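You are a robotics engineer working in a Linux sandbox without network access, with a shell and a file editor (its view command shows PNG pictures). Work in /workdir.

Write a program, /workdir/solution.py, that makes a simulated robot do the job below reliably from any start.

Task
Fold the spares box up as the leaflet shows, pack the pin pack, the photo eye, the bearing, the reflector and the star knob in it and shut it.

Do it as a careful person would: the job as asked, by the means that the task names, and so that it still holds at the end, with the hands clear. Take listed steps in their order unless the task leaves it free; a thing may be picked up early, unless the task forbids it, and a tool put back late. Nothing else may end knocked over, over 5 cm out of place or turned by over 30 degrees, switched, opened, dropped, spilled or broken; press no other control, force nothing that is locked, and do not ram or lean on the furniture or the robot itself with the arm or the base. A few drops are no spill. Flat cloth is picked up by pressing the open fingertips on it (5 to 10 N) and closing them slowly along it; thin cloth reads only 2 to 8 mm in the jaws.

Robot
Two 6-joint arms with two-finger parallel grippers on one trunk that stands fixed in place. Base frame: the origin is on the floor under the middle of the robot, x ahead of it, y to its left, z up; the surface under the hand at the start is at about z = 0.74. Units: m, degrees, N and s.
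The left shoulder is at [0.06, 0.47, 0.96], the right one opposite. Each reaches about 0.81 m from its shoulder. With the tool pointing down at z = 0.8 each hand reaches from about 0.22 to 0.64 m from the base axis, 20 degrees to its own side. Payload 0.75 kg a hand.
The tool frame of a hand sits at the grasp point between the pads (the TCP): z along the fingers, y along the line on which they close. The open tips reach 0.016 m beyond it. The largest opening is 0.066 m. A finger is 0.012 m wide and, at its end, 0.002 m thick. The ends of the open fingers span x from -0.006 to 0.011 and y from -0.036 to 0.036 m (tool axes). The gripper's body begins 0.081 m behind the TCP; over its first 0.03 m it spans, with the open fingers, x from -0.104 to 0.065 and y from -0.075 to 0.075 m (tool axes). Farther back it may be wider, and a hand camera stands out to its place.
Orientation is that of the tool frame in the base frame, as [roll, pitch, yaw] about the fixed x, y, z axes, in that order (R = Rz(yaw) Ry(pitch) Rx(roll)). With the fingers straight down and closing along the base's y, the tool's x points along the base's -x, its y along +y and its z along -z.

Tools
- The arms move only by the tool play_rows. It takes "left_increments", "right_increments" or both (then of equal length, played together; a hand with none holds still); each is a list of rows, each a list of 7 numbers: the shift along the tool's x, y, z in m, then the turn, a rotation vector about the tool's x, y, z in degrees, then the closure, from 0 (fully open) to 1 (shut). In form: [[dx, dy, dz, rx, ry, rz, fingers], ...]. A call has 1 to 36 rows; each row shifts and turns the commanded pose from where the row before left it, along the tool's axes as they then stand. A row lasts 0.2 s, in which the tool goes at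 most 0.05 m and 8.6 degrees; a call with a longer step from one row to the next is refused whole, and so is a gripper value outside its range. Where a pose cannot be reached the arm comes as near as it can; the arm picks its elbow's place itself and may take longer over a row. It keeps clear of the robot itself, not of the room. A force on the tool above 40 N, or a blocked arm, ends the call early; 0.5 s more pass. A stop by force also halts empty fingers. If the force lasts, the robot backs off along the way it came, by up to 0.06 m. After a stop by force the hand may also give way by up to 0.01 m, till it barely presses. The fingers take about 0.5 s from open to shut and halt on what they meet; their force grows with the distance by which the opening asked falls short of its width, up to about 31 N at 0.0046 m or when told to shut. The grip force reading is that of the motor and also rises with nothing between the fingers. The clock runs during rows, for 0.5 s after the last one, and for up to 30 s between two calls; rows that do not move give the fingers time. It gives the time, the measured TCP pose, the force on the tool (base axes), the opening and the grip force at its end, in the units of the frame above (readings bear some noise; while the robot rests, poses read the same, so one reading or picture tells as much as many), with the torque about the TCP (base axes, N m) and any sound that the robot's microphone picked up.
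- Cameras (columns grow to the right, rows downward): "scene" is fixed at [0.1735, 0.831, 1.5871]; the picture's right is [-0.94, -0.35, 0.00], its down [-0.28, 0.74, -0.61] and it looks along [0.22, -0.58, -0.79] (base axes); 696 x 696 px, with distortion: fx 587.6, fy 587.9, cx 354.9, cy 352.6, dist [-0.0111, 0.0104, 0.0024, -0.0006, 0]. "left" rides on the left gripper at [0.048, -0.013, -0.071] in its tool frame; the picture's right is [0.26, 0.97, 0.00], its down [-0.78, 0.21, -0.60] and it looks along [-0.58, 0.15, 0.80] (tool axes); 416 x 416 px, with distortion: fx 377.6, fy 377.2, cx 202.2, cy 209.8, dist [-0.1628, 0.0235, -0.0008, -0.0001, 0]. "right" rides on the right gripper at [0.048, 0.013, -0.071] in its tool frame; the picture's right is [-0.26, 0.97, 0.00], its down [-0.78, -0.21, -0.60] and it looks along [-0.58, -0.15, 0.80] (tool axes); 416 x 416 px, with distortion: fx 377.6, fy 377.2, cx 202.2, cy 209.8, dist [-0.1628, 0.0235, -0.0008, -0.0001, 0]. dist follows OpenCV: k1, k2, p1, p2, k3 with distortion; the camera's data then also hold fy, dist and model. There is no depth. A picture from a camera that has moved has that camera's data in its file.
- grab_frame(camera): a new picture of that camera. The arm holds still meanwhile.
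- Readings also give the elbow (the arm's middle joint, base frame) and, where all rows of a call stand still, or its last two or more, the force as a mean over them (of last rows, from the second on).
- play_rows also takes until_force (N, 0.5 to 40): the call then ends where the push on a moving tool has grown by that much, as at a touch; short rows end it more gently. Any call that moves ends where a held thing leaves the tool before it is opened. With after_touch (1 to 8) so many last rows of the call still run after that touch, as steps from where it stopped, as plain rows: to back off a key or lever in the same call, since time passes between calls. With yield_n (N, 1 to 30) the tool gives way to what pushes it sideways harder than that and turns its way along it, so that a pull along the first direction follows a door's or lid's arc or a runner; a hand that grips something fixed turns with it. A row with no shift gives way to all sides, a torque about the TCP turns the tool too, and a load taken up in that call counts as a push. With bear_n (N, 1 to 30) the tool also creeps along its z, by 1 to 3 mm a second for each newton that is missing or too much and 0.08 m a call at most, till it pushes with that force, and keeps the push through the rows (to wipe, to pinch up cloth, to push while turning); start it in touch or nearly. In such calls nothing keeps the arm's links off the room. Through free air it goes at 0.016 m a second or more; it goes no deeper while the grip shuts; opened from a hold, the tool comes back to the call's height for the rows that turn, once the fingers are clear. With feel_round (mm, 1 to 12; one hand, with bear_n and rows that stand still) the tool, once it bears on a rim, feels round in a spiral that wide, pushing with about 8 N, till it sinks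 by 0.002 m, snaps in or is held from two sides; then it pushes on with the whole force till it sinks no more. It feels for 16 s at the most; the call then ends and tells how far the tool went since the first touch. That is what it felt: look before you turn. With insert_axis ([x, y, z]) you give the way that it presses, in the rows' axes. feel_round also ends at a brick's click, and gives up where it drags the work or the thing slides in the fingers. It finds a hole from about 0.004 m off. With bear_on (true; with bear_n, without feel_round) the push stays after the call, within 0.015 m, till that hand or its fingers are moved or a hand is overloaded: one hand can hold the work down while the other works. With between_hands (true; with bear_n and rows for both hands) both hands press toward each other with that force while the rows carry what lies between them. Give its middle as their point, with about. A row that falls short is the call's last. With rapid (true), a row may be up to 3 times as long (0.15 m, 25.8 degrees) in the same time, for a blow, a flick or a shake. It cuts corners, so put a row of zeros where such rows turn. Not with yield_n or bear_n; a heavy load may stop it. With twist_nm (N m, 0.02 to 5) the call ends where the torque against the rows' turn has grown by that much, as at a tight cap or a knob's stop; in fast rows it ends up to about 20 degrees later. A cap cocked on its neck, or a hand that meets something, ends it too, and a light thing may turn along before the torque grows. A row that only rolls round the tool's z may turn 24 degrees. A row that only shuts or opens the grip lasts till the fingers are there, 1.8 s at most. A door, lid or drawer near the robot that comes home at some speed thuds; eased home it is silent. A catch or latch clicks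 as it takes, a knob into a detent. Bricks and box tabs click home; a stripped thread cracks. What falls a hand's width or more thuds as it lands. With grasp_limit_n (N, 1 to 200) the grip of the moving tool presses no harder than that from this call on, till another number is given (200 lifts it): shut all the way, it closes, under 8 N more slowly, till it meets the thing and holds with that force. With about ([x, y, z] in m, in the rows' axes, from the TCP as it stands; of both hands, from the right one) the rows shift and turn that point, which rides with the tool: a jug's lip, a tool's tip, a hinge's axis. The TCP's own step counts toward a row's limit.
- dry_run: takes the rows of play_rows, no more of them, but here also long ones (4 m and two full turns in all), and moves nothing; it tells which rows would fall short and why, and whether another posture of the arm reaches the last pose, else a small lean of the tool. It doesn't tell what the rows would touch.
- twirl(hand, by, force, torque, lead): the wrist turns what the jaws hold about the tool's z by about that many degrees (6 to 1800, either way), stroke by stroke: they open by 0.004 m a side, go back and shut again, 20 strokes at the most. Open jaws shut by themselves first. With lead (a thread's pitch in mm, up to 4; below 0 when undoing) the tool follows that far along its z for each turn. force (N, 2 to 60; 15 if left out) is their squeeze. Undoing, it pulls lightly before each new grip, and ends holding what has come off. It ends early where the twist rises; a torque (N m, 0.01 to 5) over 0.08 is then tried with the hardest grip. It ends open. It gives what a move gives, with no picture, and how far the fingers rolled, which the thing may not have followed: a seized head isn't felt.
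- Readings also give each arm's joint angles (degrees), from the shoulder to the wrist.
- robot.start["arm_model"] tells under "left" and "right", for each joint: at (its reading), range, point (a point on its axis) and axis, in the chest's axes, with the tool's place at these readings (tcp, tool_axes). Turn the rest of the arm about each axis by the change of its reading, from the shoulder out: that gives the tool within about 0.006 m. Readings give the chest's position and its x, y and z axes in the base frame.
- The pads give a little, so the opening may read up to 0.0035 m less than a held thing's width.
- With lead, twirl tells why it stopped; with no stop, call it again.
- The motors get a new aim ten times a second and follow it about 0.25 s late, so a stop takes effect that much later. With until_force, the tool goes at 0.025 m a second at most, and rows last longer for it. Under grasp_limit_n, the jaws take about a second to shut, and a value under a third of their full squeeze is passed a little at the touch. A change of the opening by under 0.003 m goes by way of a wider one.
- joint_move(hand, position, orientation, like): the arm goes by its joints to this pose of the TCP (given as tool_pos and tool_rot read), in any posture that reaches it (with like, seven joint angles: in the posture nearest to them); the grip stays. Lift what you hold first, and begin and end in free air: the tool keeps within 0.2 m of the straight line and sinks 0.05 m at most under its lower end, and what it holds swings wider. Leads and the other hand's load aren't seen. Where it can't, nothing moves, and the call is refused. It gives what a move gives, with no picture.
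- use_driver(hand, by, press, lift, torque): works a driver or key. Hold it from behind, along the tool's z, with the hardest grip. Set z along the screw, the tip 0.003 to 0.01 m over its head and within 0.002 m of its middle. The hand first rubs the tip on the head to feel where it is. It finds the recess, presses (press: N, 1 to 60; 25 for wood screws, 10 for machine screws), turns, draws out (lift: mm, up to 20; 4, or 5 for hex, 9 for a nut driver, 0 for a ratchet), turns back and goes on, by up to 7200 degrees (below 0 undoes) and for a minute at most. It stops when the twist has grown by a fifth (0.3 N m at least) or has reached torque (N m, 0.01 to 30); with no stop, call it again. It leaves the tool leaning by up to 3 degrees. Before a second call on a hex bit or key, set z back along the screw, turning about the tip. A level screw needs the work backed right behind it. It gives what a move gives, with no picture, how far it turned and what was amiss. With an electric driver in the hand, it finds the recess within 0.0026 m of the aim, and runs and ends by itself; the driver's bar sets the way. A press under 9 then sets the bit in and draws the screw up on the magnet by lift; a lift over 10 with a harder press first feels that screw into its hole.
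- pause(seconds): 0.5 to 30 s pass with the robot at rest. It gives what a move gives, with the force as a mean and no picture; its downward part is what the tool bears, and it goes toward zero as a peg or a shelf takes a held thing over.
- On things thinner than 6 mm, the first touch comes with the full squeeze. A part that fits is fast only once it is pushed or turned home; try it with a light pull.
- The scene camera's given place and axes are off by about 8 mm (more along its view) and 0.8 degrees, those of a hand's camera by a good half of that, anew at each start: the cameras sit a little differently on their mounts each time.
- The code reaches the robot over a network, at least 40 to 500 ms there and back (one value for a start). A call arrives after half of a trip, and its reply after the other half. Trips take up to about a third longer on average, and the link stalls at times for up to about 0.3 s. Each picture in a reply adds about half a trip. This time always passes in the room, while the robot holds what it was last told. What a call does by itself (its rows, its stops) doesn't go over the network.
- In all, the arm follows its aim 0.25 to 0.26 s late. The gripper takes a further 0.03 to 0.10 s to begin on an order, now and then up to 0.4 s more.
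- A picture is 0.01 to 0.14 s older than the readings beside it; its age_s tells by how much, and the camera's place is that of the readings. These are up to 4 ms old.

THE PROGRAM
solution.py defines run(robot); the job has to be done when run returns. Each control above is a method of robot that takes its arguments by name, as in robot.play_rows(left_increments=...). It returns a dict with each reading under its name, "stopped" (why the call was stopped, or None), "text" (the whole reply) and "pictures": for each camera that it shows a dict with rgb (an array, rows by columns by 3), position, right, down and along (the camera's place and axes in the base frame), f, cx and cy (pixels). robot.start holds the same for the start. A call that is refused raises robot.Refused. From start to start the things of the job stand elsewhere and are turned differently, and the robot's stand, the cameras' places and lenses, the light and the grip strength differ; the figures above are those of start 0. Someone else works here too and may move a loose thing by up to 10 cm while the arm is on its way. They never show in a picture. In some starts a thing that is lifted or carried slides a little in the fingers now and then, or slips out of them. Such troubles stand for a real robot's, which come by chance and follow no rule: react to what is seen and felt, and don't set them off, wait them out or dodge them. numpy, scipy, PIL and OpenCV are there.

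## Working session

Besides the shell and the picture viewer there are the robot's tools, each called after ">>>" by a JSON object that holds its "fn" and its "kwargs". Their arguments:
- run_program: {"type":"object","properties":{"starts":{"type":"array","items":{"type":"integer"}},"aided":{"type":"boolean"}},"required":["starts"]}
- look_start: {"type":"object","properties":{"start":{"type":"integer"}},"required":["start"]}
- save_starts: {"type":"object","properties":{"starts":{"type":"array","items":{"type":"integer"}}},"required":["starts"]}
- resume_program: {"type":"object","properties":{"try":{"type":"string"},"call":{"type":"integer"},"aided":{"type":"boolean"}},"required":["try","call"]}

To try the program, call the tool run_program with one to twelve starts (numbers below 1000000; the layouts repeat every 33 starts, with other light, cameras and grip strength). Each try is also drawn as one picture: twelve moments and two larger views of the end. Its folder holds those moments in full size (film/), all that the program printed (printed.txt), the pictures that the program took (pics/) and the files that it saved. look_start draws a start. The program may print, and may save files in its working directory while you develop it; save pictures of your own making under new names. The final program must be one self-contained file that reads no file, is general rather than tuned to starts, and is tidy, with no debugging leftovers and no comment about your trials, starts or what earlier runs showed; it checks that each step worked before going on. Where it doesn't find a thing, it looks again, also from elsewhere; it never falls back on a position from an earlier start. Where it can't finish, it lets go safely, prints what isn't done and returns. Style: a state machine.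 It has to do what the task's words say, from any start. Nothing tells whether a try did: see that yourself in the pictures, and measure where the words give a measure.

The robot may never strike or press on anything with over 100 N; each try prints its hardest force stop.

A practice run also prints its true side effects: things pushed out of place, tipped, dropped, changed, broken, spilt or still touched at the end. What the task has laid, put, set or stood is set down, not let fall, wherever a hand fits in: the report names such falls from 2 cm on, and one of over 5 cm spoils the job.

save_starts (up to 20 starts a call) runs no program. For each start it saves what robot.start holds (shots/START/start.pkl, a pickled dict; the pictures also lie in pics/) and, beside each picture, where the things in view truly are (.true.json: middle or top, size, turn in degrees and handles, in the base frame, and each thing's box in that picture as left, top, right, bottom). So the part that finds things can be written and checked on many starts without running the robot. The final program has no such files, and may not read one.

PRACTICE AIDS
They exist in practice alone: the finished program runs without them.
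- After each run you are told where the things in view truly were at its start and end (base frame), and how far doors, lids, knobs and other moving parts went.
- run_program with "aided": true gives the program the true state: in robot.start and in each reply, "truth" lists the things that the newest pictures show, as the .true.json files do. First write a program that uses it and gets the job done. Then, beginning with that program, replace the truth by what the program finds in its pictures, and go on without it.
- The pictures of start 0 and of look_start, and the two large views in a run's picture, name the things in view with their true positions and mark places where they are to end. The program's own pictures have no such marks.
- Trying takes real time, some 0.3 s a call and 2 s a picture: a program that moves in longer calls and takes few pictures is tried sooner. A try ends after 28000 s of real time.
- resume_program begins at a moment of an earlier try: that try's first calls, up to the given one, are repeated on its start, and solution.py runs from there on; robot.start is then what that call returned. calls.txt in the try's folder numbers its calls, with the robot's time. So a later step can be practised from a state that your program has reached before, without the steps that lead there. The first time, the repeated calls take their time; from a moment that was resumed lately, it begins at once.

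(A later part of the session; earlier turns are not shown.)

```bash
cd /workdir; cat lib/f_fold.py lib/g_find.py lib/h_parts.py lib/x_dev.py
```

```text
# ---------------------------------------------------------------- folding a flap that lies on the table, with one hand

class Crease:
    """The upright plane across a crease whose parent panel lies on the table: u points outwards, z up.

    The inner finger stands on the parent and the outer finger works the flap. Roll swings the tips outwards.
    """

    def __init__(self, box, hand, name, along, pitch):
        self.hand, self.name, self.along, self.pitch = hand, name, along, pitch
        self.follow(box)
        facing = bearing(self.origin - SHOULDER[hand])
        self.side = 1 if abs(wrap(self.heading - 90 - facing)) < 90 else -1

    def follow(self, box):
        """Takes place and fold from the box. The inner wall and the narrow wall top before it count as one flap."""
        parent, at, out, _ = PANELS['top' if self.name == 'inner' else self.name]
        self.length = (np.subtract(PANELS[self.name][3], at) @ out).max()
        self.fold = box.fold['top'] + 0.87 * box.fold['inner'] if self.name == 'inner' else box.fold[self.name]
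        self.origin = box.on(parent, *(at + self.along * vec(-out[1], out[0]))) * (1, 1, 0)
        self.heading = bearing(box.R @ vec(*out, 0))

    def point(self, u, z):
        return self.origin + u * heading(self.heading) + z * Z

    def axes(self, roll):
        return tool(self.heading - 90 * self.side, roll, self.heading) @ rot(self.pitch * max(0, roll) / 42 * Y)

    def force(self, inwards, down):
        return -inwards * heading(self.heading) - down * Z

    def inner(self, u, z, roll, width, gap=None, push=None):
        """The waypoint that puts the inner finger's tip at (u, z)."""
        tip = self.point(u + width / 2 * cos(roll), z + width / 2 * sin(roll))
        return to(tip, self.axes(roll), width if gap is None else gap, push)

    def skin(self, fold):
        """(u, z) of the edge of the flap's outer face."""
        return vec(self.length * cos(fold) + CARD / 2 * sin(fold), CARD / 2 + self.length * sin(fold) - CARD / 2 * cos(fold))

    def stance(self, most):
        """How far inside the crease the inner finger can stand with the outer one just clear of the flap."""
        return min(WIDEST - 2.5 - self.skin(max(self.fold, 0))[0], most)

    def contact(self, inside, fold, roll):
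        """The gap at which the outer finger meets the flap, and how far above its tip the flap's edge then is."""
        u, z = self.skin(fold) + (inside, -CARD)
        width, depth = u * cos(roll) + z * sin(roll), z * cos(roll) - u * sin(roll)
        if fold - roll > 90:
            width = (inside * sin(fold) + CARD / 2) / sin(fold - roll)
        return width, depth

    def rolling(self, inside, fold, roll, rolls):
        """The folds that the flap passes when its edge sticks to the rolling outer finger."""
        folds = np.arange(0.0, 135, 0.25)
        depth = self.contact(inside, fold, roll)[1]
        return [folds[np.argmin([abs(self.contact(inside, f, r)[1] - depth) for f in folds])] for r in rolls]


# ---------------------------------------------------------------- finding things on the table

class Raster:
    """A level grid of points: rows run along x and columns along y."""

    def __init__(self, low, high, step, z=0.0):
        self.low, self.step, self.z = np.array(low[:2], float), step, z
        x, y = np.meshgrid(*[np.arange(low[k], high[k] + step / 2, step) for k in (0, 1)], indexing='ij')
        self.points = np.stack([x, y, np.full_like(x, z)], -1)

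    def of(self, view, image):
        """An image as it falls on the grid; 0 outside the picture."""
        uv = view.project(self.points)
        values = sample(image, uv)
        values[~view.inside(uv, 1)] = 0
        return values

    def shadow(self, view, solids):
        """The cells that convex solids cover as the camera sees them."""
        mask = np.zeros(self.points.shape[:2], np.uint8)
        for solid in solids:
            cells = (view.at_height(view.project(solid), self.z)[:, :2] - self.low) / self.step
            cv2.fillConvexPoly(mask, cv2.convexHull(np.round(cells[:, ::-1] * 8).astype(np.int32)), 1, cv2.LINE_8, 3)
        return mask.astype(np.float32)


def around(p, radius, step, z=0.0):
    radius = step * np.ceil(radius / step)
    return Raster(p - radius, p + radius, step, z)


def peak_of(scores, raster):
    """The highest score, and its place to a fraction of a cell."""
    i, j = np.unravel_index(scores.argmax(), scores.shape)
    p = raster.points[i, j].copy()
    if 0 < i < scores.shape[0] - 1 and 0 < j < scores.shape[1] - 1:
        for axis, (a, b, c) in enumerate((scores[i - 1:i + 2, j], scores[i, j - 1:j + 2])):
            p[axis] += raster.step * (a - c) / min(2 * (a - 2 * b + c), -1e-9)
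    return float(scores[i, j]), p * (1, 1, 0)


def search_box(view, box, yaws):
    """Where the box, folded as it is, covers most card and least else in a picture: the best boxes first."""
    area = Raster((-150, -600), (1000, 1000), 5)
    tan, seen = area.of(view, view.tan), area.of(view, 1 - view.hidden)
    middle = (np.abs(area.points[..., 0] - 430) < 200) & (np.abs(area.points[..., 1] - 200) < 450) & (seen > 0.5)
    if middle.sum() < 100:
        return []
    limit = np.percentile(tan[middle], [8, 95]).mean()
    card = (np.clip((tan - limit) / 0.03, -1, 1) * seen - 0.05 * (1 - seen)).astype(np.float32)
    found = []
    for yaw in yaws:
        frames = Box(box.p, rot(yaw * Z), box.fold).frames()
        sheets = [np.c_[outline, np.zeros(len(outline))] @ frames[name][0].T + frames[name][1] for name, outline in SHEETS]
        shape = around(box.p, 340, 5).shadow(view, sheets)
        found.append((*peak_of(cv2.filter2D(card, -1, shape, borderType=cv2.BORDER_CONSTANT), area), yaw))
    peaks = [f for k, f in enumerate(found) if f[0] >= max(found[k - 1][0], found[(k + 1) % len(found)][0])]
    return [Box(p, rot(yaw * Z), box.fold) for _, p, yaw in sorted(peaks, key=lambda f: -f[0])]


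class Table:
    """The table's near edge and right end, and the leaflet that stands on it, from a scene picture."""

    def __init__(self, view):
        area = Raster((130, -520), (900, 800), 2)
        colour = np.log(cv2.GaussianBlur(area.of(view, view.soft), (0, 0), 1.2) + 20)
        seen = cv2.erode(area.of(view, 1 + 0 * view.hidden), disc(6)) > 0.5
        x, y = area.points[:, 0, 0], area.points[0, :, 1]
        span = (y > -200) & (y < 550)
        self.near = self.edge(colour[:, span], seen[:, span], x, 320, 295)
        span = (x > self.near + 20) & (x < 650)
        self.right = self.edge(colour[span].swapaxes(0, 1), seen[span].T, y, -170, -210)
        light = colour.min(2)
        middle = np.ix_((x > 330) & (x < 520), (y > -200) & (y < 550))
        smooth = cv2.connectedComponents((cv2.morphologyEx(light, cv2.MORPH_GRADIENT, disc(2)) < 0.06).astype(np.uint8))[1]
        bare = np.isin(smooth, 1 + np.flatnonzero(np.bincount(smooth[middle].ravel())[1:] > 1000))
        white = (light > np.median(light[middle]) + 0.2) & ~bare & (x[:, None] > 470) & (y > self.right)
        _, labels, stats, _ = cv2.connectedComponentsWithStats(cv2.morphologyEx(white.astype(np.uint8), cv2.MORPH_OPEN, disc(3)))
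        sheet = np.isin(labels, 1 + np.flatnonzero(stats[1:, cv2.CC_STAT_AREA] > 1200))
        sheet = cv2.morphologyEx(sheet.astype(np.uint8), cv2.MORPH_CLOSE, disc(30)) > 0
        self.front = np.array([(x[sheet[:, j].argmax()], y[j], 0) for j in range(0, len(y), 8) if sheet[:, j].any()]).reshape(-1, 3)
        self.leaflet = np.concatenate([self.front + vec(0.3 * z, 0, z) for z in range(0, 330, 25)]
                                      + [self.front + vec(back, 0, 20) for back in range(25, 200, 25)])

    @staticmethod
    def edge(colour, seen, along, start, otherwise):
        """Going down the first axis from a start, the first line that runs right across."""
        change = np.ma.masked_array(colour[4:] - colour[:-4], np.repeat(~seen[2:-2, :, None], 3, 2))
        strength = np.linalg.norm(np.ma.median(change, axis=1).filled(0), axis=1) * (seen[2:-2].mean(1) > 0.2)
        lines = [at for k, at in enumerate(along[2:-2]) if at < start and strength[k] > 0.06
                 and strength[k] >= strength[max(0, k - 3):k + 4].max()]
        if lines:
            return max(lines)
        return min(otherwise, along[seen.mean(1) > 0.3].min() + 20)

    def margin(self, points):
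        """How far points lie inside the table's edges."""
        return np.minimum(points[..., 0] - self.near, points[..., 1] - self.right)


# ---------------------------------------------------------------- the spare parts

WHITE, PRINT, BLUE, YELLOW, RED = (215, 215, 210), (165, 165, 162), (45, 80, 160), (205, 170, 25), (185, 30, 30)
ORANGE, STEEL, BLACK, BRASS = (175, 75, 55), (125, 125, 125), (55, 55, 55), (200, 160, 75)


def oblong(first, last, width):
    return np.array([(first, -width / 2, 0), (last, -width / 2, 0), (last, width / 2, 0), (first, width / 2, 0)], float)


def circle(diameter):
    return np.array([diameter / 2 * heading(a) for a in range(0, 360, 15)])


def traits(rgb):
    """Brightness, redness and yellowness, in a measure that the strength of the light only shifts."""
    red, green, blue = np.moveaxis(np.log(np.asarray(rgb, np.float32) + 20), -1, 0)
    return np.stack([(red + green + blue) / 3, red - green, 0.6 * (green - blue)], -1)


def dull_glare(picture, radius):
    """Paints over the white glare on glossy yellow."""
    red, green, blue = cv2.split(picture)
    yellow = (green > 1.9 * blue + 20) & (red > green)
    if yellow.sum() > radius ** 2:
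        glare = (np.minimum(red, green) > 205) & (cv2.dilate(yellow.astype(np.uint8), disc(radius)) > 0)
        picture[glare] = np.percentile(picture[yellow], 70, 0)


class Part:
    """A part: its outline, its looks (layers of outline, foot, top and colour), how it is gripped and where it goes.

    It is gripped across its own y axis. period is the turn after which it looks the same, 0 for a round part.
    """

    def __init__(self, name, outline, height, period, width, level, berth, tint, layers):
        self.name, self.outline, self.height, self.period = name, outline, height, period
        self.width, self.level, self.berth, self.tint, self.layers = width, level, berth, tint, layers
        self.p, self.yaw, self.packed = None, 0.0, False
        length, breadth = outline[:, :2].max(0)
        self.block = np.array([(-length, -breadth, level - height), (length, breadth, level)])

    def points(self, p=None, yaw=None):
        """Points round the part's top."""
        p, yaw = (self.p, self.yaw) if p is None else (p, yaw)
        ring = np.concatenate([corner + np.arange(0, length, 12)[:, None] * along
                               for corner, along, length, _ in zip(*sides_of(self.outline[:, :2]))])
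        return p + np.c_[ring, np.full(len(ring), self.height)] @ rot(yaw * Z).T

    def sketch(self, view, p, yaw, window, ground):
        """How the part would look on a raster, and the cells that it and a margin round it cover."""
        picture = np.zeros(window.points.shape, np.float32) + ground
        covered = np.zeros(window.points.shape[:2], np.float32)
        for outline, foot, top, colour in self.layers:
            flat = p + outline @ rot(yaw * Z).T
            for solid, shade in ((np.r_[flat + foot * Z, flat + top * Z], 0.62), (flat + top * Z, 1.0)):
                cells = window.shadow(view, [solid])
                picture[cells > 0] = shade * vec(*colour)
                covered = np.maximum(covered, cells)
        return picture, cv2.dilate(covered, disc(int(7 / window.step)))

    def match(self, view, p, reach, step, yaws, allowed=None):
        """The likeness (up to 1), place and heading of the best match within reach of p."""
        level = p[2] + self.layers[-1][2]
        area, window = around(p, reach, step, level), around(p, np.abs(self.outline).max() + 22, step, level)
        rim = len(window.points) // 2 * step
        whole = Raster(area.low - rim, area.points[-1, -1, :2] + rim, step, level)
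        picture = whole.of(view, view.soft)
        seen = picture.any(2)
        if seen.sum() < 100:
            return 0.0, p, self.yaw
        picture[~seen] = ground = np.median(picture[seen], 0)
        if self.tint == YELLOW:
            dull_glare(picture, int(14 / step))
        picture = traits(picture) - traits(ground)
        energy, open_cells = (picture ** 2).sum(2), 1 if allowed is None else allowed(area.points)
        hue = (traits(self.tint) - traits(ground)) * np.float32((1, 0, 0) if self.tint == BLACK else (0, 1, 1))
        tint = picture @ (hue / (hue @ hue))
        found = []
        for yaw in yaws:
            drawn, mask = self.sketch(view, p, yaw, window, ground)
            sketch = traits(cv2.GaussianBlur(drawn, (0, 0), 0.8))
            sketch = (sketch - sketch[mask > 0].mean(0)) * mask[..., None]
            sums = [cv2.matchTemplate(image, mask, cv2.TM_CCORR) for image in (energy, *cv2.split(picture))]
            spread = np.maximum(sums[0] - sum(s ** 2 for s in sums[1:]) / mask.sum(), 0.35 * (sketch ** 2).sum())
            likeness = cv2.matchTemplate(picture, sketch, cv2.TM_CCORR) / np.sqrt(spread * (sketch ** 2).sum())
            tinted = cv2.erode((np.abs(drawn - self.tint).sum(2) < 60).astype(np.float32), disc(int(1.5 / step)))
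            likeness *= np.clip(cv2.matchTemplate(tint, tinted, cv2.TM_CCORR) / max(tinted.sum(), 1) / 0.4, 0, 1)
            found.append((*peak_of(likeness * open_cells, area), yaw))
        likeness, place, yaw = max(found, key=lambda f: f[0])
        return likeness, place + p[2] * Z, yaw

    def find(self, view, p, reach, allowed=None):
        """A coarse search, then a fine one."""
        _, p, yaw = self.match(view, p, reach, 2.5, np.arange(0, max(self.period, 1), 15), allowed)
        return self.match(view, p, 6, 1.0, yaw + np.arange(-10, 11, 2) if self.period else [0.0])

    def spot(self, view, reach):
        """Looks for the part near where it was; notes its place if it is there."""
        likeness, p, yaw = self.find(view, self.p, reach)
        if likeness > 0.5:
            self.p, self.yaw = p, yaw
        return likeness > 0.5


def spare_parts():
    """The parts, in the order in which they are packed. Berths are in the box's axes, with each part along its y."""
    return [
        Part('pin pack', oblong(-45, 45, 28), 22, 360, 28, 6, (-48, 0), BLUE,
             [(oblong(-45, 45, 28), 0, 22, WHITE), (oblong(-28, 41, 12), 22, 22, PRINT), (oblong(-45, -32, 28), 22, 22, BLUE)]),
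        Part('photo eye', oblong(-35, 35, 30), 20, 180, 30, 6, (-6, -22), YELLOW, [(oblong(-23, 23, 30), 0, 20, YELLOW)]),
        Part('bearing', circle(40), 17, 0, 40, 5, (41, -30), ORANGE,
             [(circle(40), 0, 17, STEEL), (circle(35), 17, 17, ORANGE), (circle(23), 17, 17, STEEL), (circle(17), 17, 17, BLACK)]),
        Part('reflector', oblong(-25, 25, 36), 16, 180, 36, 5, (43, 27), RED,
             [(oblong(-25, 25, 36), 0, 15, WHITE), (oblong(-22, 22, 30), 16, 16, RED)]),
        Part('star knob', circle(40), 24, 0, 36, 5, (-4, 37), BLACK,
             [(circle(37), 0, 12, BLACK), (circle(18), 12, 24, BLACK), (circle(11), 24, 24, BRASS)]),
    ]


import pickle, sys, time, traceback
ASSIST=True
np.set_printoptions(precision=1,suppress=True,linewidth=200)
TN={'left side':'side-','right side':'side+','left front ear':'front ear-','right front ear':'front ear+','left back ear':'back ear-','right back ear':'back ear+','front wall':'front','wall top':'top','inner wall':'inner','back wall':'back','lid':'lid','left lid wing':'wing-','right lid wing':'wing+','lid flap':'flap'}
PARTN=('pin pack','photo eye','bearing','reflector','star knob')
KINDS=('Belief','Arm','Table','Part','Job')
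def freeze(o,memo):
    if type(o).__name__ in KINDS:
        if id(o) not in memo:
            memo[id(o)]=d={'__kind':type(o).__name__}
            d.update({k:freeze(v,memo) for k,v in o.__dict__.items() if k not in('robot','readings')})
        return memo[id(o)]
    if type(o) is dict: return {k:freeze(v,memo) for k,v in o.items()}
    if type(o) in(list,tuple): return type(o)(freeze(v,memo) for v in o)
    return o
def thaw(o,memo):
    if type(o) is dict and '__kind' in o:
        if id(o) not in memo:
            C=globals()[o['__kind']]; memo[id(o)]=x=C.__new__(C)
            x.__dict__.update({k:thaw(v,memo) for k,v in o.items() if k!='__kind'})
        return memo[id(o)]
    if type(o) is dict: return {k:thaw(v,memo) for k,v in o.items()}
    if type(o) in(list,tuple): return type(o)(thaw(v,memo) for v in o)
    return o
def slim(r): return {k:v for k,v in r.items() if k not in('pictures','truth','arm_model')}
LOG=open('log.txt','w')
def say(*a,loud=False):
    print(*a,file=LOG,flush=True)
    if loud: _print(*a)
_print=print
class Spy:
    def __init__(s,robot): s.r=robot; s.start=robot.start; s.Refused=robot.Refused; s.log=[]; s.parts={}; s.last=robot.start; s.fold=dict.fromkeys(CREASES,0.0); s.box=None; s.n=0; s.note(robot.start); s.job=None; s.seen={}; s.calls=[]
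    def note(s,r):
        for t in r.get('truth',[]):
            if t['name'] in PARTN: s.parts[t['name']]=t
            if t['name']=='spares box': s.box=t
            elif t['name'][11:] in TN: s.fold[TN[t['name'][11:]]]=t['now']; getattr(s,'seen',{})[TN[t['name'][11:]]]=s.n
    def __getattr__(s,name):
        if name=='seen': raise AttributeError
        def call(**kw):
            r=getattr(s.r,name)(**kw); s.n+=1
            if name=='grab_frame':
                s.note(r); c=kw['camera']; pic=dict(r['pictures'][c]); pic['png']=cv2.imencode('.png',pic.pop('rgb'))[1].tobytes()
                s.log.append(dict(tag=s.job.state,cam=c,pic=pic,n=s.n,last=slim(s.last),truth={t['name']:t for t in r.get('truth',[])},fold=dict(s.fold),belief=freeze(s.job.belief.copy(),{}),unsure=dict(s.job.unsure)))
            else:
                s.last=r; fr=sys._getframe(1); names=[]
                while fr and len(names)<4: names.append(fr.f_code.co_name); fr=fr.f_back
                s.calls.append(dict(n=s.n,who=names,kw=kw,r=slim(r),cmd={h:(a.p,a.R,a.gap,a.push) for h,a in s.job.arm.items()},off={h:s.job.belief.offsets(h) for h in HANDS},box=(s.job.box.p,s.job.box.R)))
                for l in r['text'].split('\n'):
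                    if l and not l.startswith(('time:','left_','right_','chest','stops so')) and 'joints allow' not in l: say(f'   MSG#{s.n}',l[:130])
            return r
        return call
def truth_line(g):
    s=g.robot; b=g.box
    if not s.box: return ''
    d=from_metres(s.box['centre'])-b.p
    return f"err{d[:2]} {wrap(s.box['yaw']-b.yaw):.1f} "+' '.join(f'{k}={b.fold[k]:.0f}({a:.0f})' for k,a in s.fold.items() if abs(a-b.fold[k])>3.5 and s.seen.get(k,-9)>s.n-3)
def spy_on(C,name,after=None,before=None):
    f=getattr(C,name)
    def g(self,*a,**k):
        if before: before(self,*a,**k)
        r=f(self,*a,**k)
        if after: after(self,r,*a,**k)
        return r
    setattr(C,name,g)
def believed(g,belief,views):
    say(f"  #{g.robot.n} look {'+'.join(v.camera[0] for v in views)} {belief.matched.sum()}/{belief.missed.sum()} {truth_line(g)}",' '.join(f'->{k}={belief.box.fold[k]:.0f}' for k in g._u))
def assist(g):
    s=g.robot
    for k,a in s.fold.items():
        if ASSIST and s.seen.get(k,-9)>s.n-2 and abs(a-g.box.fold[k])>15: say(f'  ASSIST {k} {g.box.fold[k]:.0f}->{a:.0f}'); g.belief.expect_fold(k,a,2)
spy_on(Bench,'believe',after=lambda g,r,b,v:(believed(g,b,v),assist(g)),before=lambda g,b,v:setattr(g,'_u',list(g.unsure)))
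def fitted(g,r,*a,**k):
    if r.agreement()<0.55: say(f'  #{g.robot.n} poor fit {r.matched.sum()}/{r.missed.sum()}')
spy_on(Bench,'best_fit',after=fitted)
for nm in ('stow','take'): spy_on(Handler,nm,before=lambda g,*a,nm=nm:say(f' #{g.robot.n} {nm}',a[0].name,a[0].p[:2],*([a[1].hand,np.array(a[1][2:]),*a[2:]] if nm!='shift' else [])))
for nm in ('carry','drag'): spy_on(Handler,nm,before=lambda g,a,nm=nm:say(f' #{g.robot.n} {nm} from',g.box.p[:2],round(g.box.yaw),'to',getattr(a,'p',a)[:2]))
spy_on(Folder,'work',before=lambda g,c,*a:say(f' #{g.robot.n} work {c.name} {c.fold:.0f} along{c.along} pitch{c.pitch} at',g.box.p[:2],round(g.box.yaw)))
for nm in ('sweep','roll','lift_lid','push_up','lean_lid','tuck'): spy_on(Folder,nm,before=lambda g,*a,nm=nm:say(f' #{g.robot.n} {nm}',*a))
spy_on(Rig,'insist',after=lambda g,r,h,*a:say('   insist',h,r,g.arm[h].push))
def spotted(p,r,view,reach):
    s=SPY[0]; t=s.parts.get(p.name)
    if view.camera!='scene' or not r or not t or np.linalg.norm((from_metres(t['centre'])-p.p)[:2])>12: say(f'   spot {p.name} {view.camera[0]} {r}',*([p.p[:2],'err',(from_metres(t['centre'])-p.p)[:2],round(wrap(t['yaw']-p.yaw,180)) if p.period else '',f"z{t['centre'][2]*1000-740:.0f} tilt{t['tilt']}"] if t and p.p is not None else []))
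spy_on(Part,'spot',after=spotted)
SPY=[]
def print(*a,**k):
    if k: return _print(*a,**k)
    say(f'#{SPY[0].n}',*[str(x).replace('Trouble while ','').split('; the comm')[0][:110] for x in a],loud=True)
def stepping(g):
    s=g.robot
    pickle.dump(dict(job=freeze(g,{}),readings=slim(g.readings),n=s.n,fold=s.fold,box=s.box,parts=s.parts),open(f'ck_{s.n}.pkl','wb'))
    tag='recover' if g.shaken else g.state
    if tag!=getattr(s,'tag_'): say(f"#{s.n} t={g.readings['time']:.0f} [{time.time()-T0:.0f}s cpu {time.process_time()-C0:.0f}] {tag}",loud=False); s.tag_=tag
    if STOP and g.state==STOP and not g.shaken: raise KeyboardInterrupt
spy_on(Job,'step',before=stepping)
def run(robot):
    global T0,C0
    T0=time.time(); C0=time.process_time(); spy=Spy(robot); spy.tag_=None; SPY[:]=[spy]
    if RESUME:
        import base64; st=pickle.loads(base64.b64decode(RESUME)); g=thaw(st['job'],{}); g.robot=spy; g.readings=st['readings']; spy.fold,spy.box,spy.n,spy.parts=st['fold'],st['box'],st['n'],st['parts']
        for old,new in zip(g.parts,spare_parts()): old.__dict__.update({k:v for k,v in new.__dict__.items() if k not in('p','yaw','packed')})
    else: g=Job(spy)
    spy.job=g
    try: main(g) if 'main' in globals() else g.run()
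    except KeyboardInterrupt: pass
    except Exception: say(traceback.format_exc()[-1500:],loud=True)
    finally:
        say(f"END #{spy.n} t={g.readings['time']:.0f} real {time.time()-T0:.0f}s cpu {time.process_time()-C0:.0f}s",g.state,dict(g.visits),loud=True)
        pickle.dump(spy.log,open('log.pkl','wb')); pickle.dump(spy.calls,open('calls.pkl','wb'))
```

```bash
cd /workdir; grep -n "def " dev/prim.py | head -50; awk '/^def ear\(/,/^def [a-z_]*\(.*\):$/{print}' dev/prim.py | head -5; ls dev tmp runs | head -150
```

```text
1:def look(g,*cams):
7:def crease_of(g,h,name,along):
10:    def score(pitch):
14:def foldof(g,name):
17:def approach(g,h,name,along,inside,roll):
23:def pin(g,h,name,along,inside,r0,P):
26:def unpin(g,h,c,r,P):
30:def stroke(g,h,name,along,P=21,H=3,top=42):
50:def flatten(g,h,name,along,P=20,hold=0,last=172):
59:def crease(g,h,name,along=0,**kw):
64:def grasp(h,p,yaws):
73:def shift_part(g,h,name,dest):
79:def carry(g,h,name,along,dest,yaw):
87:def press_at(g,h,x,y,R,P=15,z=3):
90:def let_go(g,h):
92:def ear(g,h,end,s,rho=36,z=20,last=168):
94:    def pose(e,side,pitch,up=0):
109:def apart(a,b):
112:def lowest(a): return (a[0]+HP[HP[:,2]<-60]@a[1].T)[:,2].min()
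113:def front_path(b,x=0):
114:    def W(y,z,lean,gap): 
122:def rise(g):
127:def over(g):
129:    def W(y,z,lean,outer,py=0,pz=0):
137:def shove(g,h,name,along,last=165,r=38,N=17):
139:    def path(pitch):
141:        def w(f,n=0): return to(c.point(*c.skin(f,r)-(20,0)),R,40,c.force(n*sin(f),-n*cos(f)))
147:def lift_lid(g,top=30):
149:    def pose(th,r=24):
156:def lid_pose(b,back,lid,rho,lean,off=0,gap=0):
158:def ear_path(b,end,s,R,first,last,rho=38,up=14):
160:    def w(e,off=0): return to(b.but({name:e}).on(name,s*(86.5+40),end*(76+rho),-10-off)+up*R[:,2],R,0)
162:def push_ear(g,h,end,s,R,last=163):
167:def raise_back(g):
175:def pack(g,h,name):
182:def sweep_path(b,end,s,R,first,rho=37,z=24):
184:    def w(e,outer=95,off=0):
189:def sweep(g,h,end,s,R,hold=2):
196:def wing_lift(g,top=60,s=-1):
198:    def pose(th,w=18,wing=95):
205:def push_pose(b,back,lid,rho,lean,off=0,push=None):
207:def push_up(g):
213:def fence(g):
216:def shut_path(b,ts):
219:def pack(g,h,name):
226:def lift_lid(g,top=55):
228:    def pose(th,r=22):
235:def pair(b,tip,lean,gap,which,push=None):
239:def on_lid(back,lid,s,off=0): return FLAT.but({'back':back,'lid':lid}).on('lid',0,124+s,-1.5-off)[1:]
240:def span(b,front,rear,push=None):
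def ear(g,h,end,s,rho=36,z=20,last=168):
dev:
base.py
e1.py
e10.py
e11.py
e12.py
e13.py
e14.py
e15.py
e16.py
e17.py
e18.py
e19.py
e2.py
e20.py
e21.py
e22.py
e23.py
e24.py
e25.py
e26.py
e27.py
e28.py
e29.py
e3.py
e30.py
e31.py
e32.py
e33.py
e4.py
e5.py
e6.py
e7.py
e8.py
e9.py
kin.py
prim.py

runs:
002_start1
004_start12
005_start12
006_start23
007_start19
007_start23
007_start24
008_start23
009_start23
010_start23
011_start23
012_start23
013_start23
014_start23
015_start23
016_start24
017_start24
018_start24
019_start23
019_start28
020_start24
021_start24
022_start24
023_start24
024_start24
025_start24
026_start24
027_start24
028_start24
029_start24
030_start24
031_start24
032_start24
033_start22
033_start31
033_start5
034_start31
034_start5
035_start31
035_start5
036_start31
036_start5
037_start31
037_start5
038_start31
038_start5
039_start31
039_start5
040_start31
040_start5
041_start31
042_start31
043_start31
044_start31
045_start31
046_start31
047_start31
048_start31
049_start31
050_start31
051_start31
052_start31
053_start31
054_start31
055_start31
056_start31
057_start31
058_start31
059_start31
060_start31
061_start21
061_start28
061_start9
062_start0
062_start21
062_start23
062_start27
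062_start28
062_start7
062_start9

tmp:
a.png
calls.py
crops.py
d1.py
dbg.py
fake.py
fall
folds.py
fresh.py
geo.py
h1.pkl
h1.py
h2.py
h3.py
h4.py
h5.py
h6.py
id.py
id2.py
id3.py
id4.py
lay.py
ld.py
lg.py
m.png
mont.py
ov.py
pc.py
plan.png
```

View /workdir/start0/pics/000_scene.png

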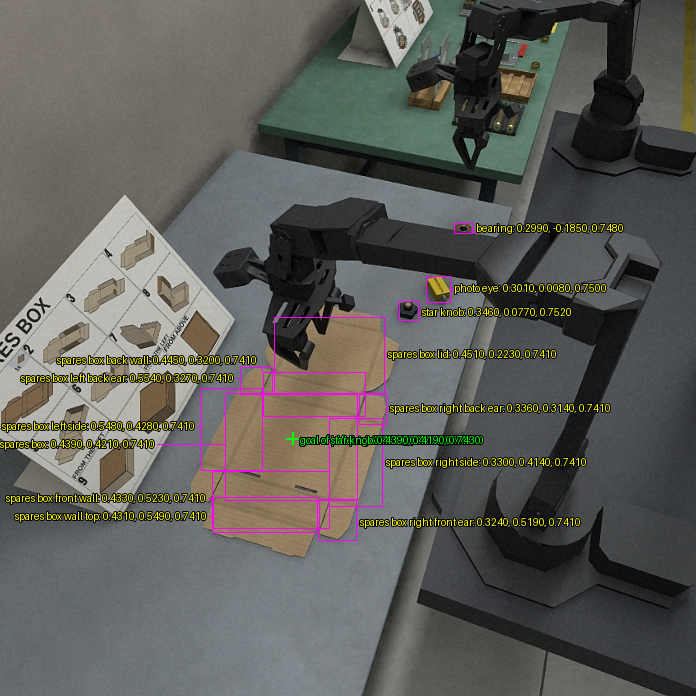

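```bash
cd /workdir; cp -r lib lib_062; cat tmp/lg.py; cat tmp/t_spot.py; cat tmp/t_course.py; cat tmp/fall; sed -n 1,200p tmp/fake.py; ls runs/062_start0 | grep -v ck_
```

```text
import sys,pickle,numpy as np,os,glob,builtins
os.makedirs('/tmp/g',exist_ok=True); os.chdir('/tmp/g')
src=''.join(open(f).read() for f in sorted(glob.glob('/workdir/lib/[a-w]_*.py')))
exec(compile(src,'lib','exec'))
_dev=open('/workdir/lib/x_dev.py').read(); exec(_dev[_dev.index('TN='):_dev.index('def slim')])
np.set_printoptions(precision=1,suppress=True,linewidth=200)
def log(run): return pickle.load(open(f'/workdir/runs/{run}/log.pkl','rb'))
def rgb(e): return cv2.imdecode(np.frombuffer(e['pic']['png'],np.uint8),1)
def belief(e): return thaw(e['belief'],{})
def view(e,b=None):
    b=b or belief(e); return b.adopt(View(e['cam'],dict(e['pic'],rgb=rgb(e))))
def ck(run,n):
    st=pickle.load(open(f'/workdir/runs/{run}/ck_{n}.pkl','rb')); g=thaw(st['job'],{}); g.readings=st['readings']; return g
def sheet(ims,cols=4,size=416,name='m'):
    ims=[cv2.resize(i,(size,size),interpolation=cv2.INTER_AREA if len(i)>size else cv2.INTER_CUBIC) for i in ims]; ims+=[ims[0]*0]*(-len(ims)%cols)
    cv2.imwrite(f'/workdir/tmp/{name}.png',np.vstack([np.hstack(ims[i:i+cols]) for i in range(0,len(ims),cols)])[...,::-1])
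def label(im,t): im=np.ascontiguousarray(im); cv2.putText(im,str(t),(4,int(len(im)/22)),0,len(im)/800,(255,255,0),1+len(im)//600); return im
def crop(e,r=150):
    im=rgb(e)
    if e['cam']!='scene': return im
    b=belief(e); v=view(e,b); u=np.clip(v.project(b.box.at(0,60)).astype(int),r,696-r); return v.rgb[u[1]-r:u[1]+r,u[0]-r:u[0]+r]
exec(open('/workdir/tmp/lg.py').read())
res={}
for run in sys.argv[1].split(','):
    last=None
    for e in log(run):
        if e['cam']=='scene': continue
        v=None
        for part in spare_parts():
            t=e['truth'].get(part.name)
            if not t or t['tilt']>10: continue
            v=v or view(e); c=from_metres(t['centre']); uv=v.project(part.points(c*(1,1,0),t['yaw']))
            d=np.linalg.norm(c-v.p)
            if not v.inside(uv,5).all() or d>260 or sample(v.hidden,uv).mean()>0.1 and part.name!='star knob': continue
            if part.name=='star knob' and (uv[:,1].max()>260): continue
            p0=c*(1,1,0)+(c[2]>part.height/2+2)*3*Z
            l,p,yaw=part.find(v,p0+vec(12,-9,0),45)
            res.setdefault(part.name,[]).append(f"{run[-2:]}#{e['n']}:{l:.2f}[{c[0]-p[0]:.0f},{c[1]-p[1]:.0f}"+(f",{wrap(t['yaw']-yaw,180):.0f}]" if part.period else ']'))
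for k,r in res.items(): print(k,' '.join(r[:22]))
exec(open('/workdir/tmp/lg.py').read())
import re
for run in sys.argv[1:]:
    for m in re.finditer(r' #(\d+) carry from (.*)',open(f'/workdir/runs/{run}/log.txt').read()):
        n=int(m[1]); g=ck(run,n); goal=vec(*map(float,m[2].split('to [')[1].strip(']').split()),0)
        lack,boxes=g.courses(Box(goal,np.eye(3),g.box.fold),g.obstacles(box=False))[0]
        pts=np.concatenate([box_cloud(b) for b in boxes]); hi=pts[pts[:,2]>8]
        print(run,n,m[2],'lack',round(lack),'min x',pts[:,0].min().round(),'high',hi[hi[:,0].argmin()],'near',round(g.table.near),'leaflet',g.table.leaflet[:,0].min().round() if len(g.table.leaflet) else None)
#!/bin/bash
cd /workdir; L=${@:-$(seq 0 32)}; echo $L | tr ' ' '\n' | OMP_NUM_THREADS=1 OPENBLAS_NUM_THREADS=1 xargs -P2 -n3 python tmp/fake.py 2>&1 | sort -n | cut -c1-260
"""dry run of solution.py with an ideal robot and ideal perception. usage: fake.py START..."""
import pickle,sys,copy,numpy as np,json,os,time
from scipy.spatial.transform import Rotation as Ro
class Fake:
    class Refused(Exception): pass
    def __init__(s,n):
        s.start=pickle.load(open(f'/workdir/shots/{n}/start.pkl','rb')); s.r={k:v for k,v in s.start.items() if k not in('pictures','arm_model')}
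        s.truth={t['name']:t for t in json.load(open(f'/workdir/shots/{n}/pics/000_scene.true.json'))['things']}; s.rows=0; s.pics=0; s.min={'left':2,'right':2}; s.worst=99
        s.seat={}
        for h in('left','right'):
            R=s.R(h); P=s.start['pictures'][h]; s.seat[h]={k:R.T@(np.array(P[k])-(np.array(s.r[h+'_tool_pos']) if k=='position' else 0)) for k in('position','right','down','along')}
    def R(s,h): return Ro.from_euler('xyz',s.r[h+'_tool_rot'],degrees=True).as_matrix()
    def out(s): return dict(s.r,stopped=None,text='',pictures={})
    def play_rows(s,**kw):
        for h in('left','right'):
            for row in kw.get(h+'_increments',[]):
                assert np.all(np.isfinite(row))
                R=s.R(h); s.r[h+'_tool_pos']=list(np.array(s.r[h+'_tool_pos'])+R@row[:3]); s.r[h+'_tool_rot']=list(Ro.from_matrix(R@Ro.from_rotvec(row[3:6],degrees=True).as_matrix()).as_euler('xyz',degrees=True)); s.r[h+'_opening']=max(s.min[h]/1000,0.066*(1-row[6])); s.rows+=1; s.r['time']+=0.2
            if h+'_increments' in kw:
                a=G['SPY'][0].job.arm[h]; p,R=G['forward'](h,a.goal); s.r[h+'_tool_pos']=G['to_metres'](p-16*R[:,2]); s.r[h+'_tool_rot']=list(Ro.from_matrix(R).as_euler('xyz',degrees=True))
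        s.r['left_wrist_torque']=s.r['right_wrist_torque']=[0,0,0]
        return s.out()
    def pause(s,**kw): return s.out()
    def grab_frame(s,camera):
        P=dict(s.start['pictures'][camera]); s.pics+=1; P['rgb']=P['rgb'][:8,:8]
        if camera!='scene':
            R=s.R(camera)
            for k,v in s.seat[camera].items(): P[k]=list(R@v+(np.array(s.r[camera+'_tool_pos']) if k=='position' else 0))
        return dict(s.out(),pictures={camera:P})
if __name__=='__main__':
    os.makedirs('/tmp/f',exist_ok=True); os.chdir('/tmp/f'); G={}; exec(compile(open('/workdir/solution.py').read(),'solution.py','exec'),G)
    def fit(s,v,w=0): s.matched=np.full(15,100); s.missed=np.zeros(15,int); return s
    G['Belief'].fit=fit; G['Belief'].fit_fingertips=lambda s,v,o:True; G['Belief'].take_in=lambda *a:None; G['search_box']=lambda v,b,y:[b]; G['Part'].spot=lambda s,v,r:True
    J=G['Job']; fm=G['from_metres']
    def stock(g):
        if g.box_found: return
        t=f.truth['spares box']; g.belief.expect_box(fm(t['centre']),t['yaw']); g.box_found=True
        if n in (0,5,14):
            g.table.right={0:-310,5:-338,14:-216}[n]
            if n: T=g.table; T.front=np.array([(620 if n==5 else 720,y,0) for y in (range(-30,480,16) if n==5 else range(270,750,16))],float); T.leaflet=np.concatenate([T.front+(0.3*z,0,z) for z in range(0,330,25)])
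        for p in g.parts:
            t=f.truth.get(p.name,{'centre':[.33,-.2,0],'yaw':0}); p.p=fm(t['centre'])*(1,1,0); p.yaw=t['yaw']
    J.take_stock=stock
    take=J.take
    def take2(g,part,gr): f.min[gr.hand]=part.width; return take(g,part,gr)
    J.take=take2; sd=J.set_down
    def sd2(g,h,*a): sd(g,h,*a); f.min[h]=2; G['say']('   down',a[0])
    J.set_down=sd2; roll=J.roll; J.roll=lambda g:roll(g) or True
    G['MOST_TROUBLES']=2; G['ASSIST']=False
    for n in map(int,sys.argv[1:]):
        os.system(f'rm -rf /tmp/f/{n}; mkdir -p /tmp/f/{n}'); os.chdir(f'/tmp/f/{n}')
        f=Fake(n); G['LOG']=open(f'/tmp/f/log{n}.txt','w'); out=[]; G['_print']=lambda *a,**k:print(*a,**k) if k else out.append(' '.join(map(str,a)))
        G['run'](f); L=open(f'/tmp/f/log{n}.txt').read()
        print(n,'rows',f.rows,'pics',f.pics,'shifts',L.count(' take ')-L.count(' stow '),'carry',L.count(' carry '),'drag',L.count(' drag '),' | '.join(dict.fromkeys(o.split(' ',1)[1][:400] if 'END' not in o else o.split('real')[0] for o in out if 'folded, packed' not in o and 'Not done' not in o)),flush=True)
calls.pkl
calls.txt
film
film.png
log.pkl
log.txt
pics
printed.txt
solution.py
```

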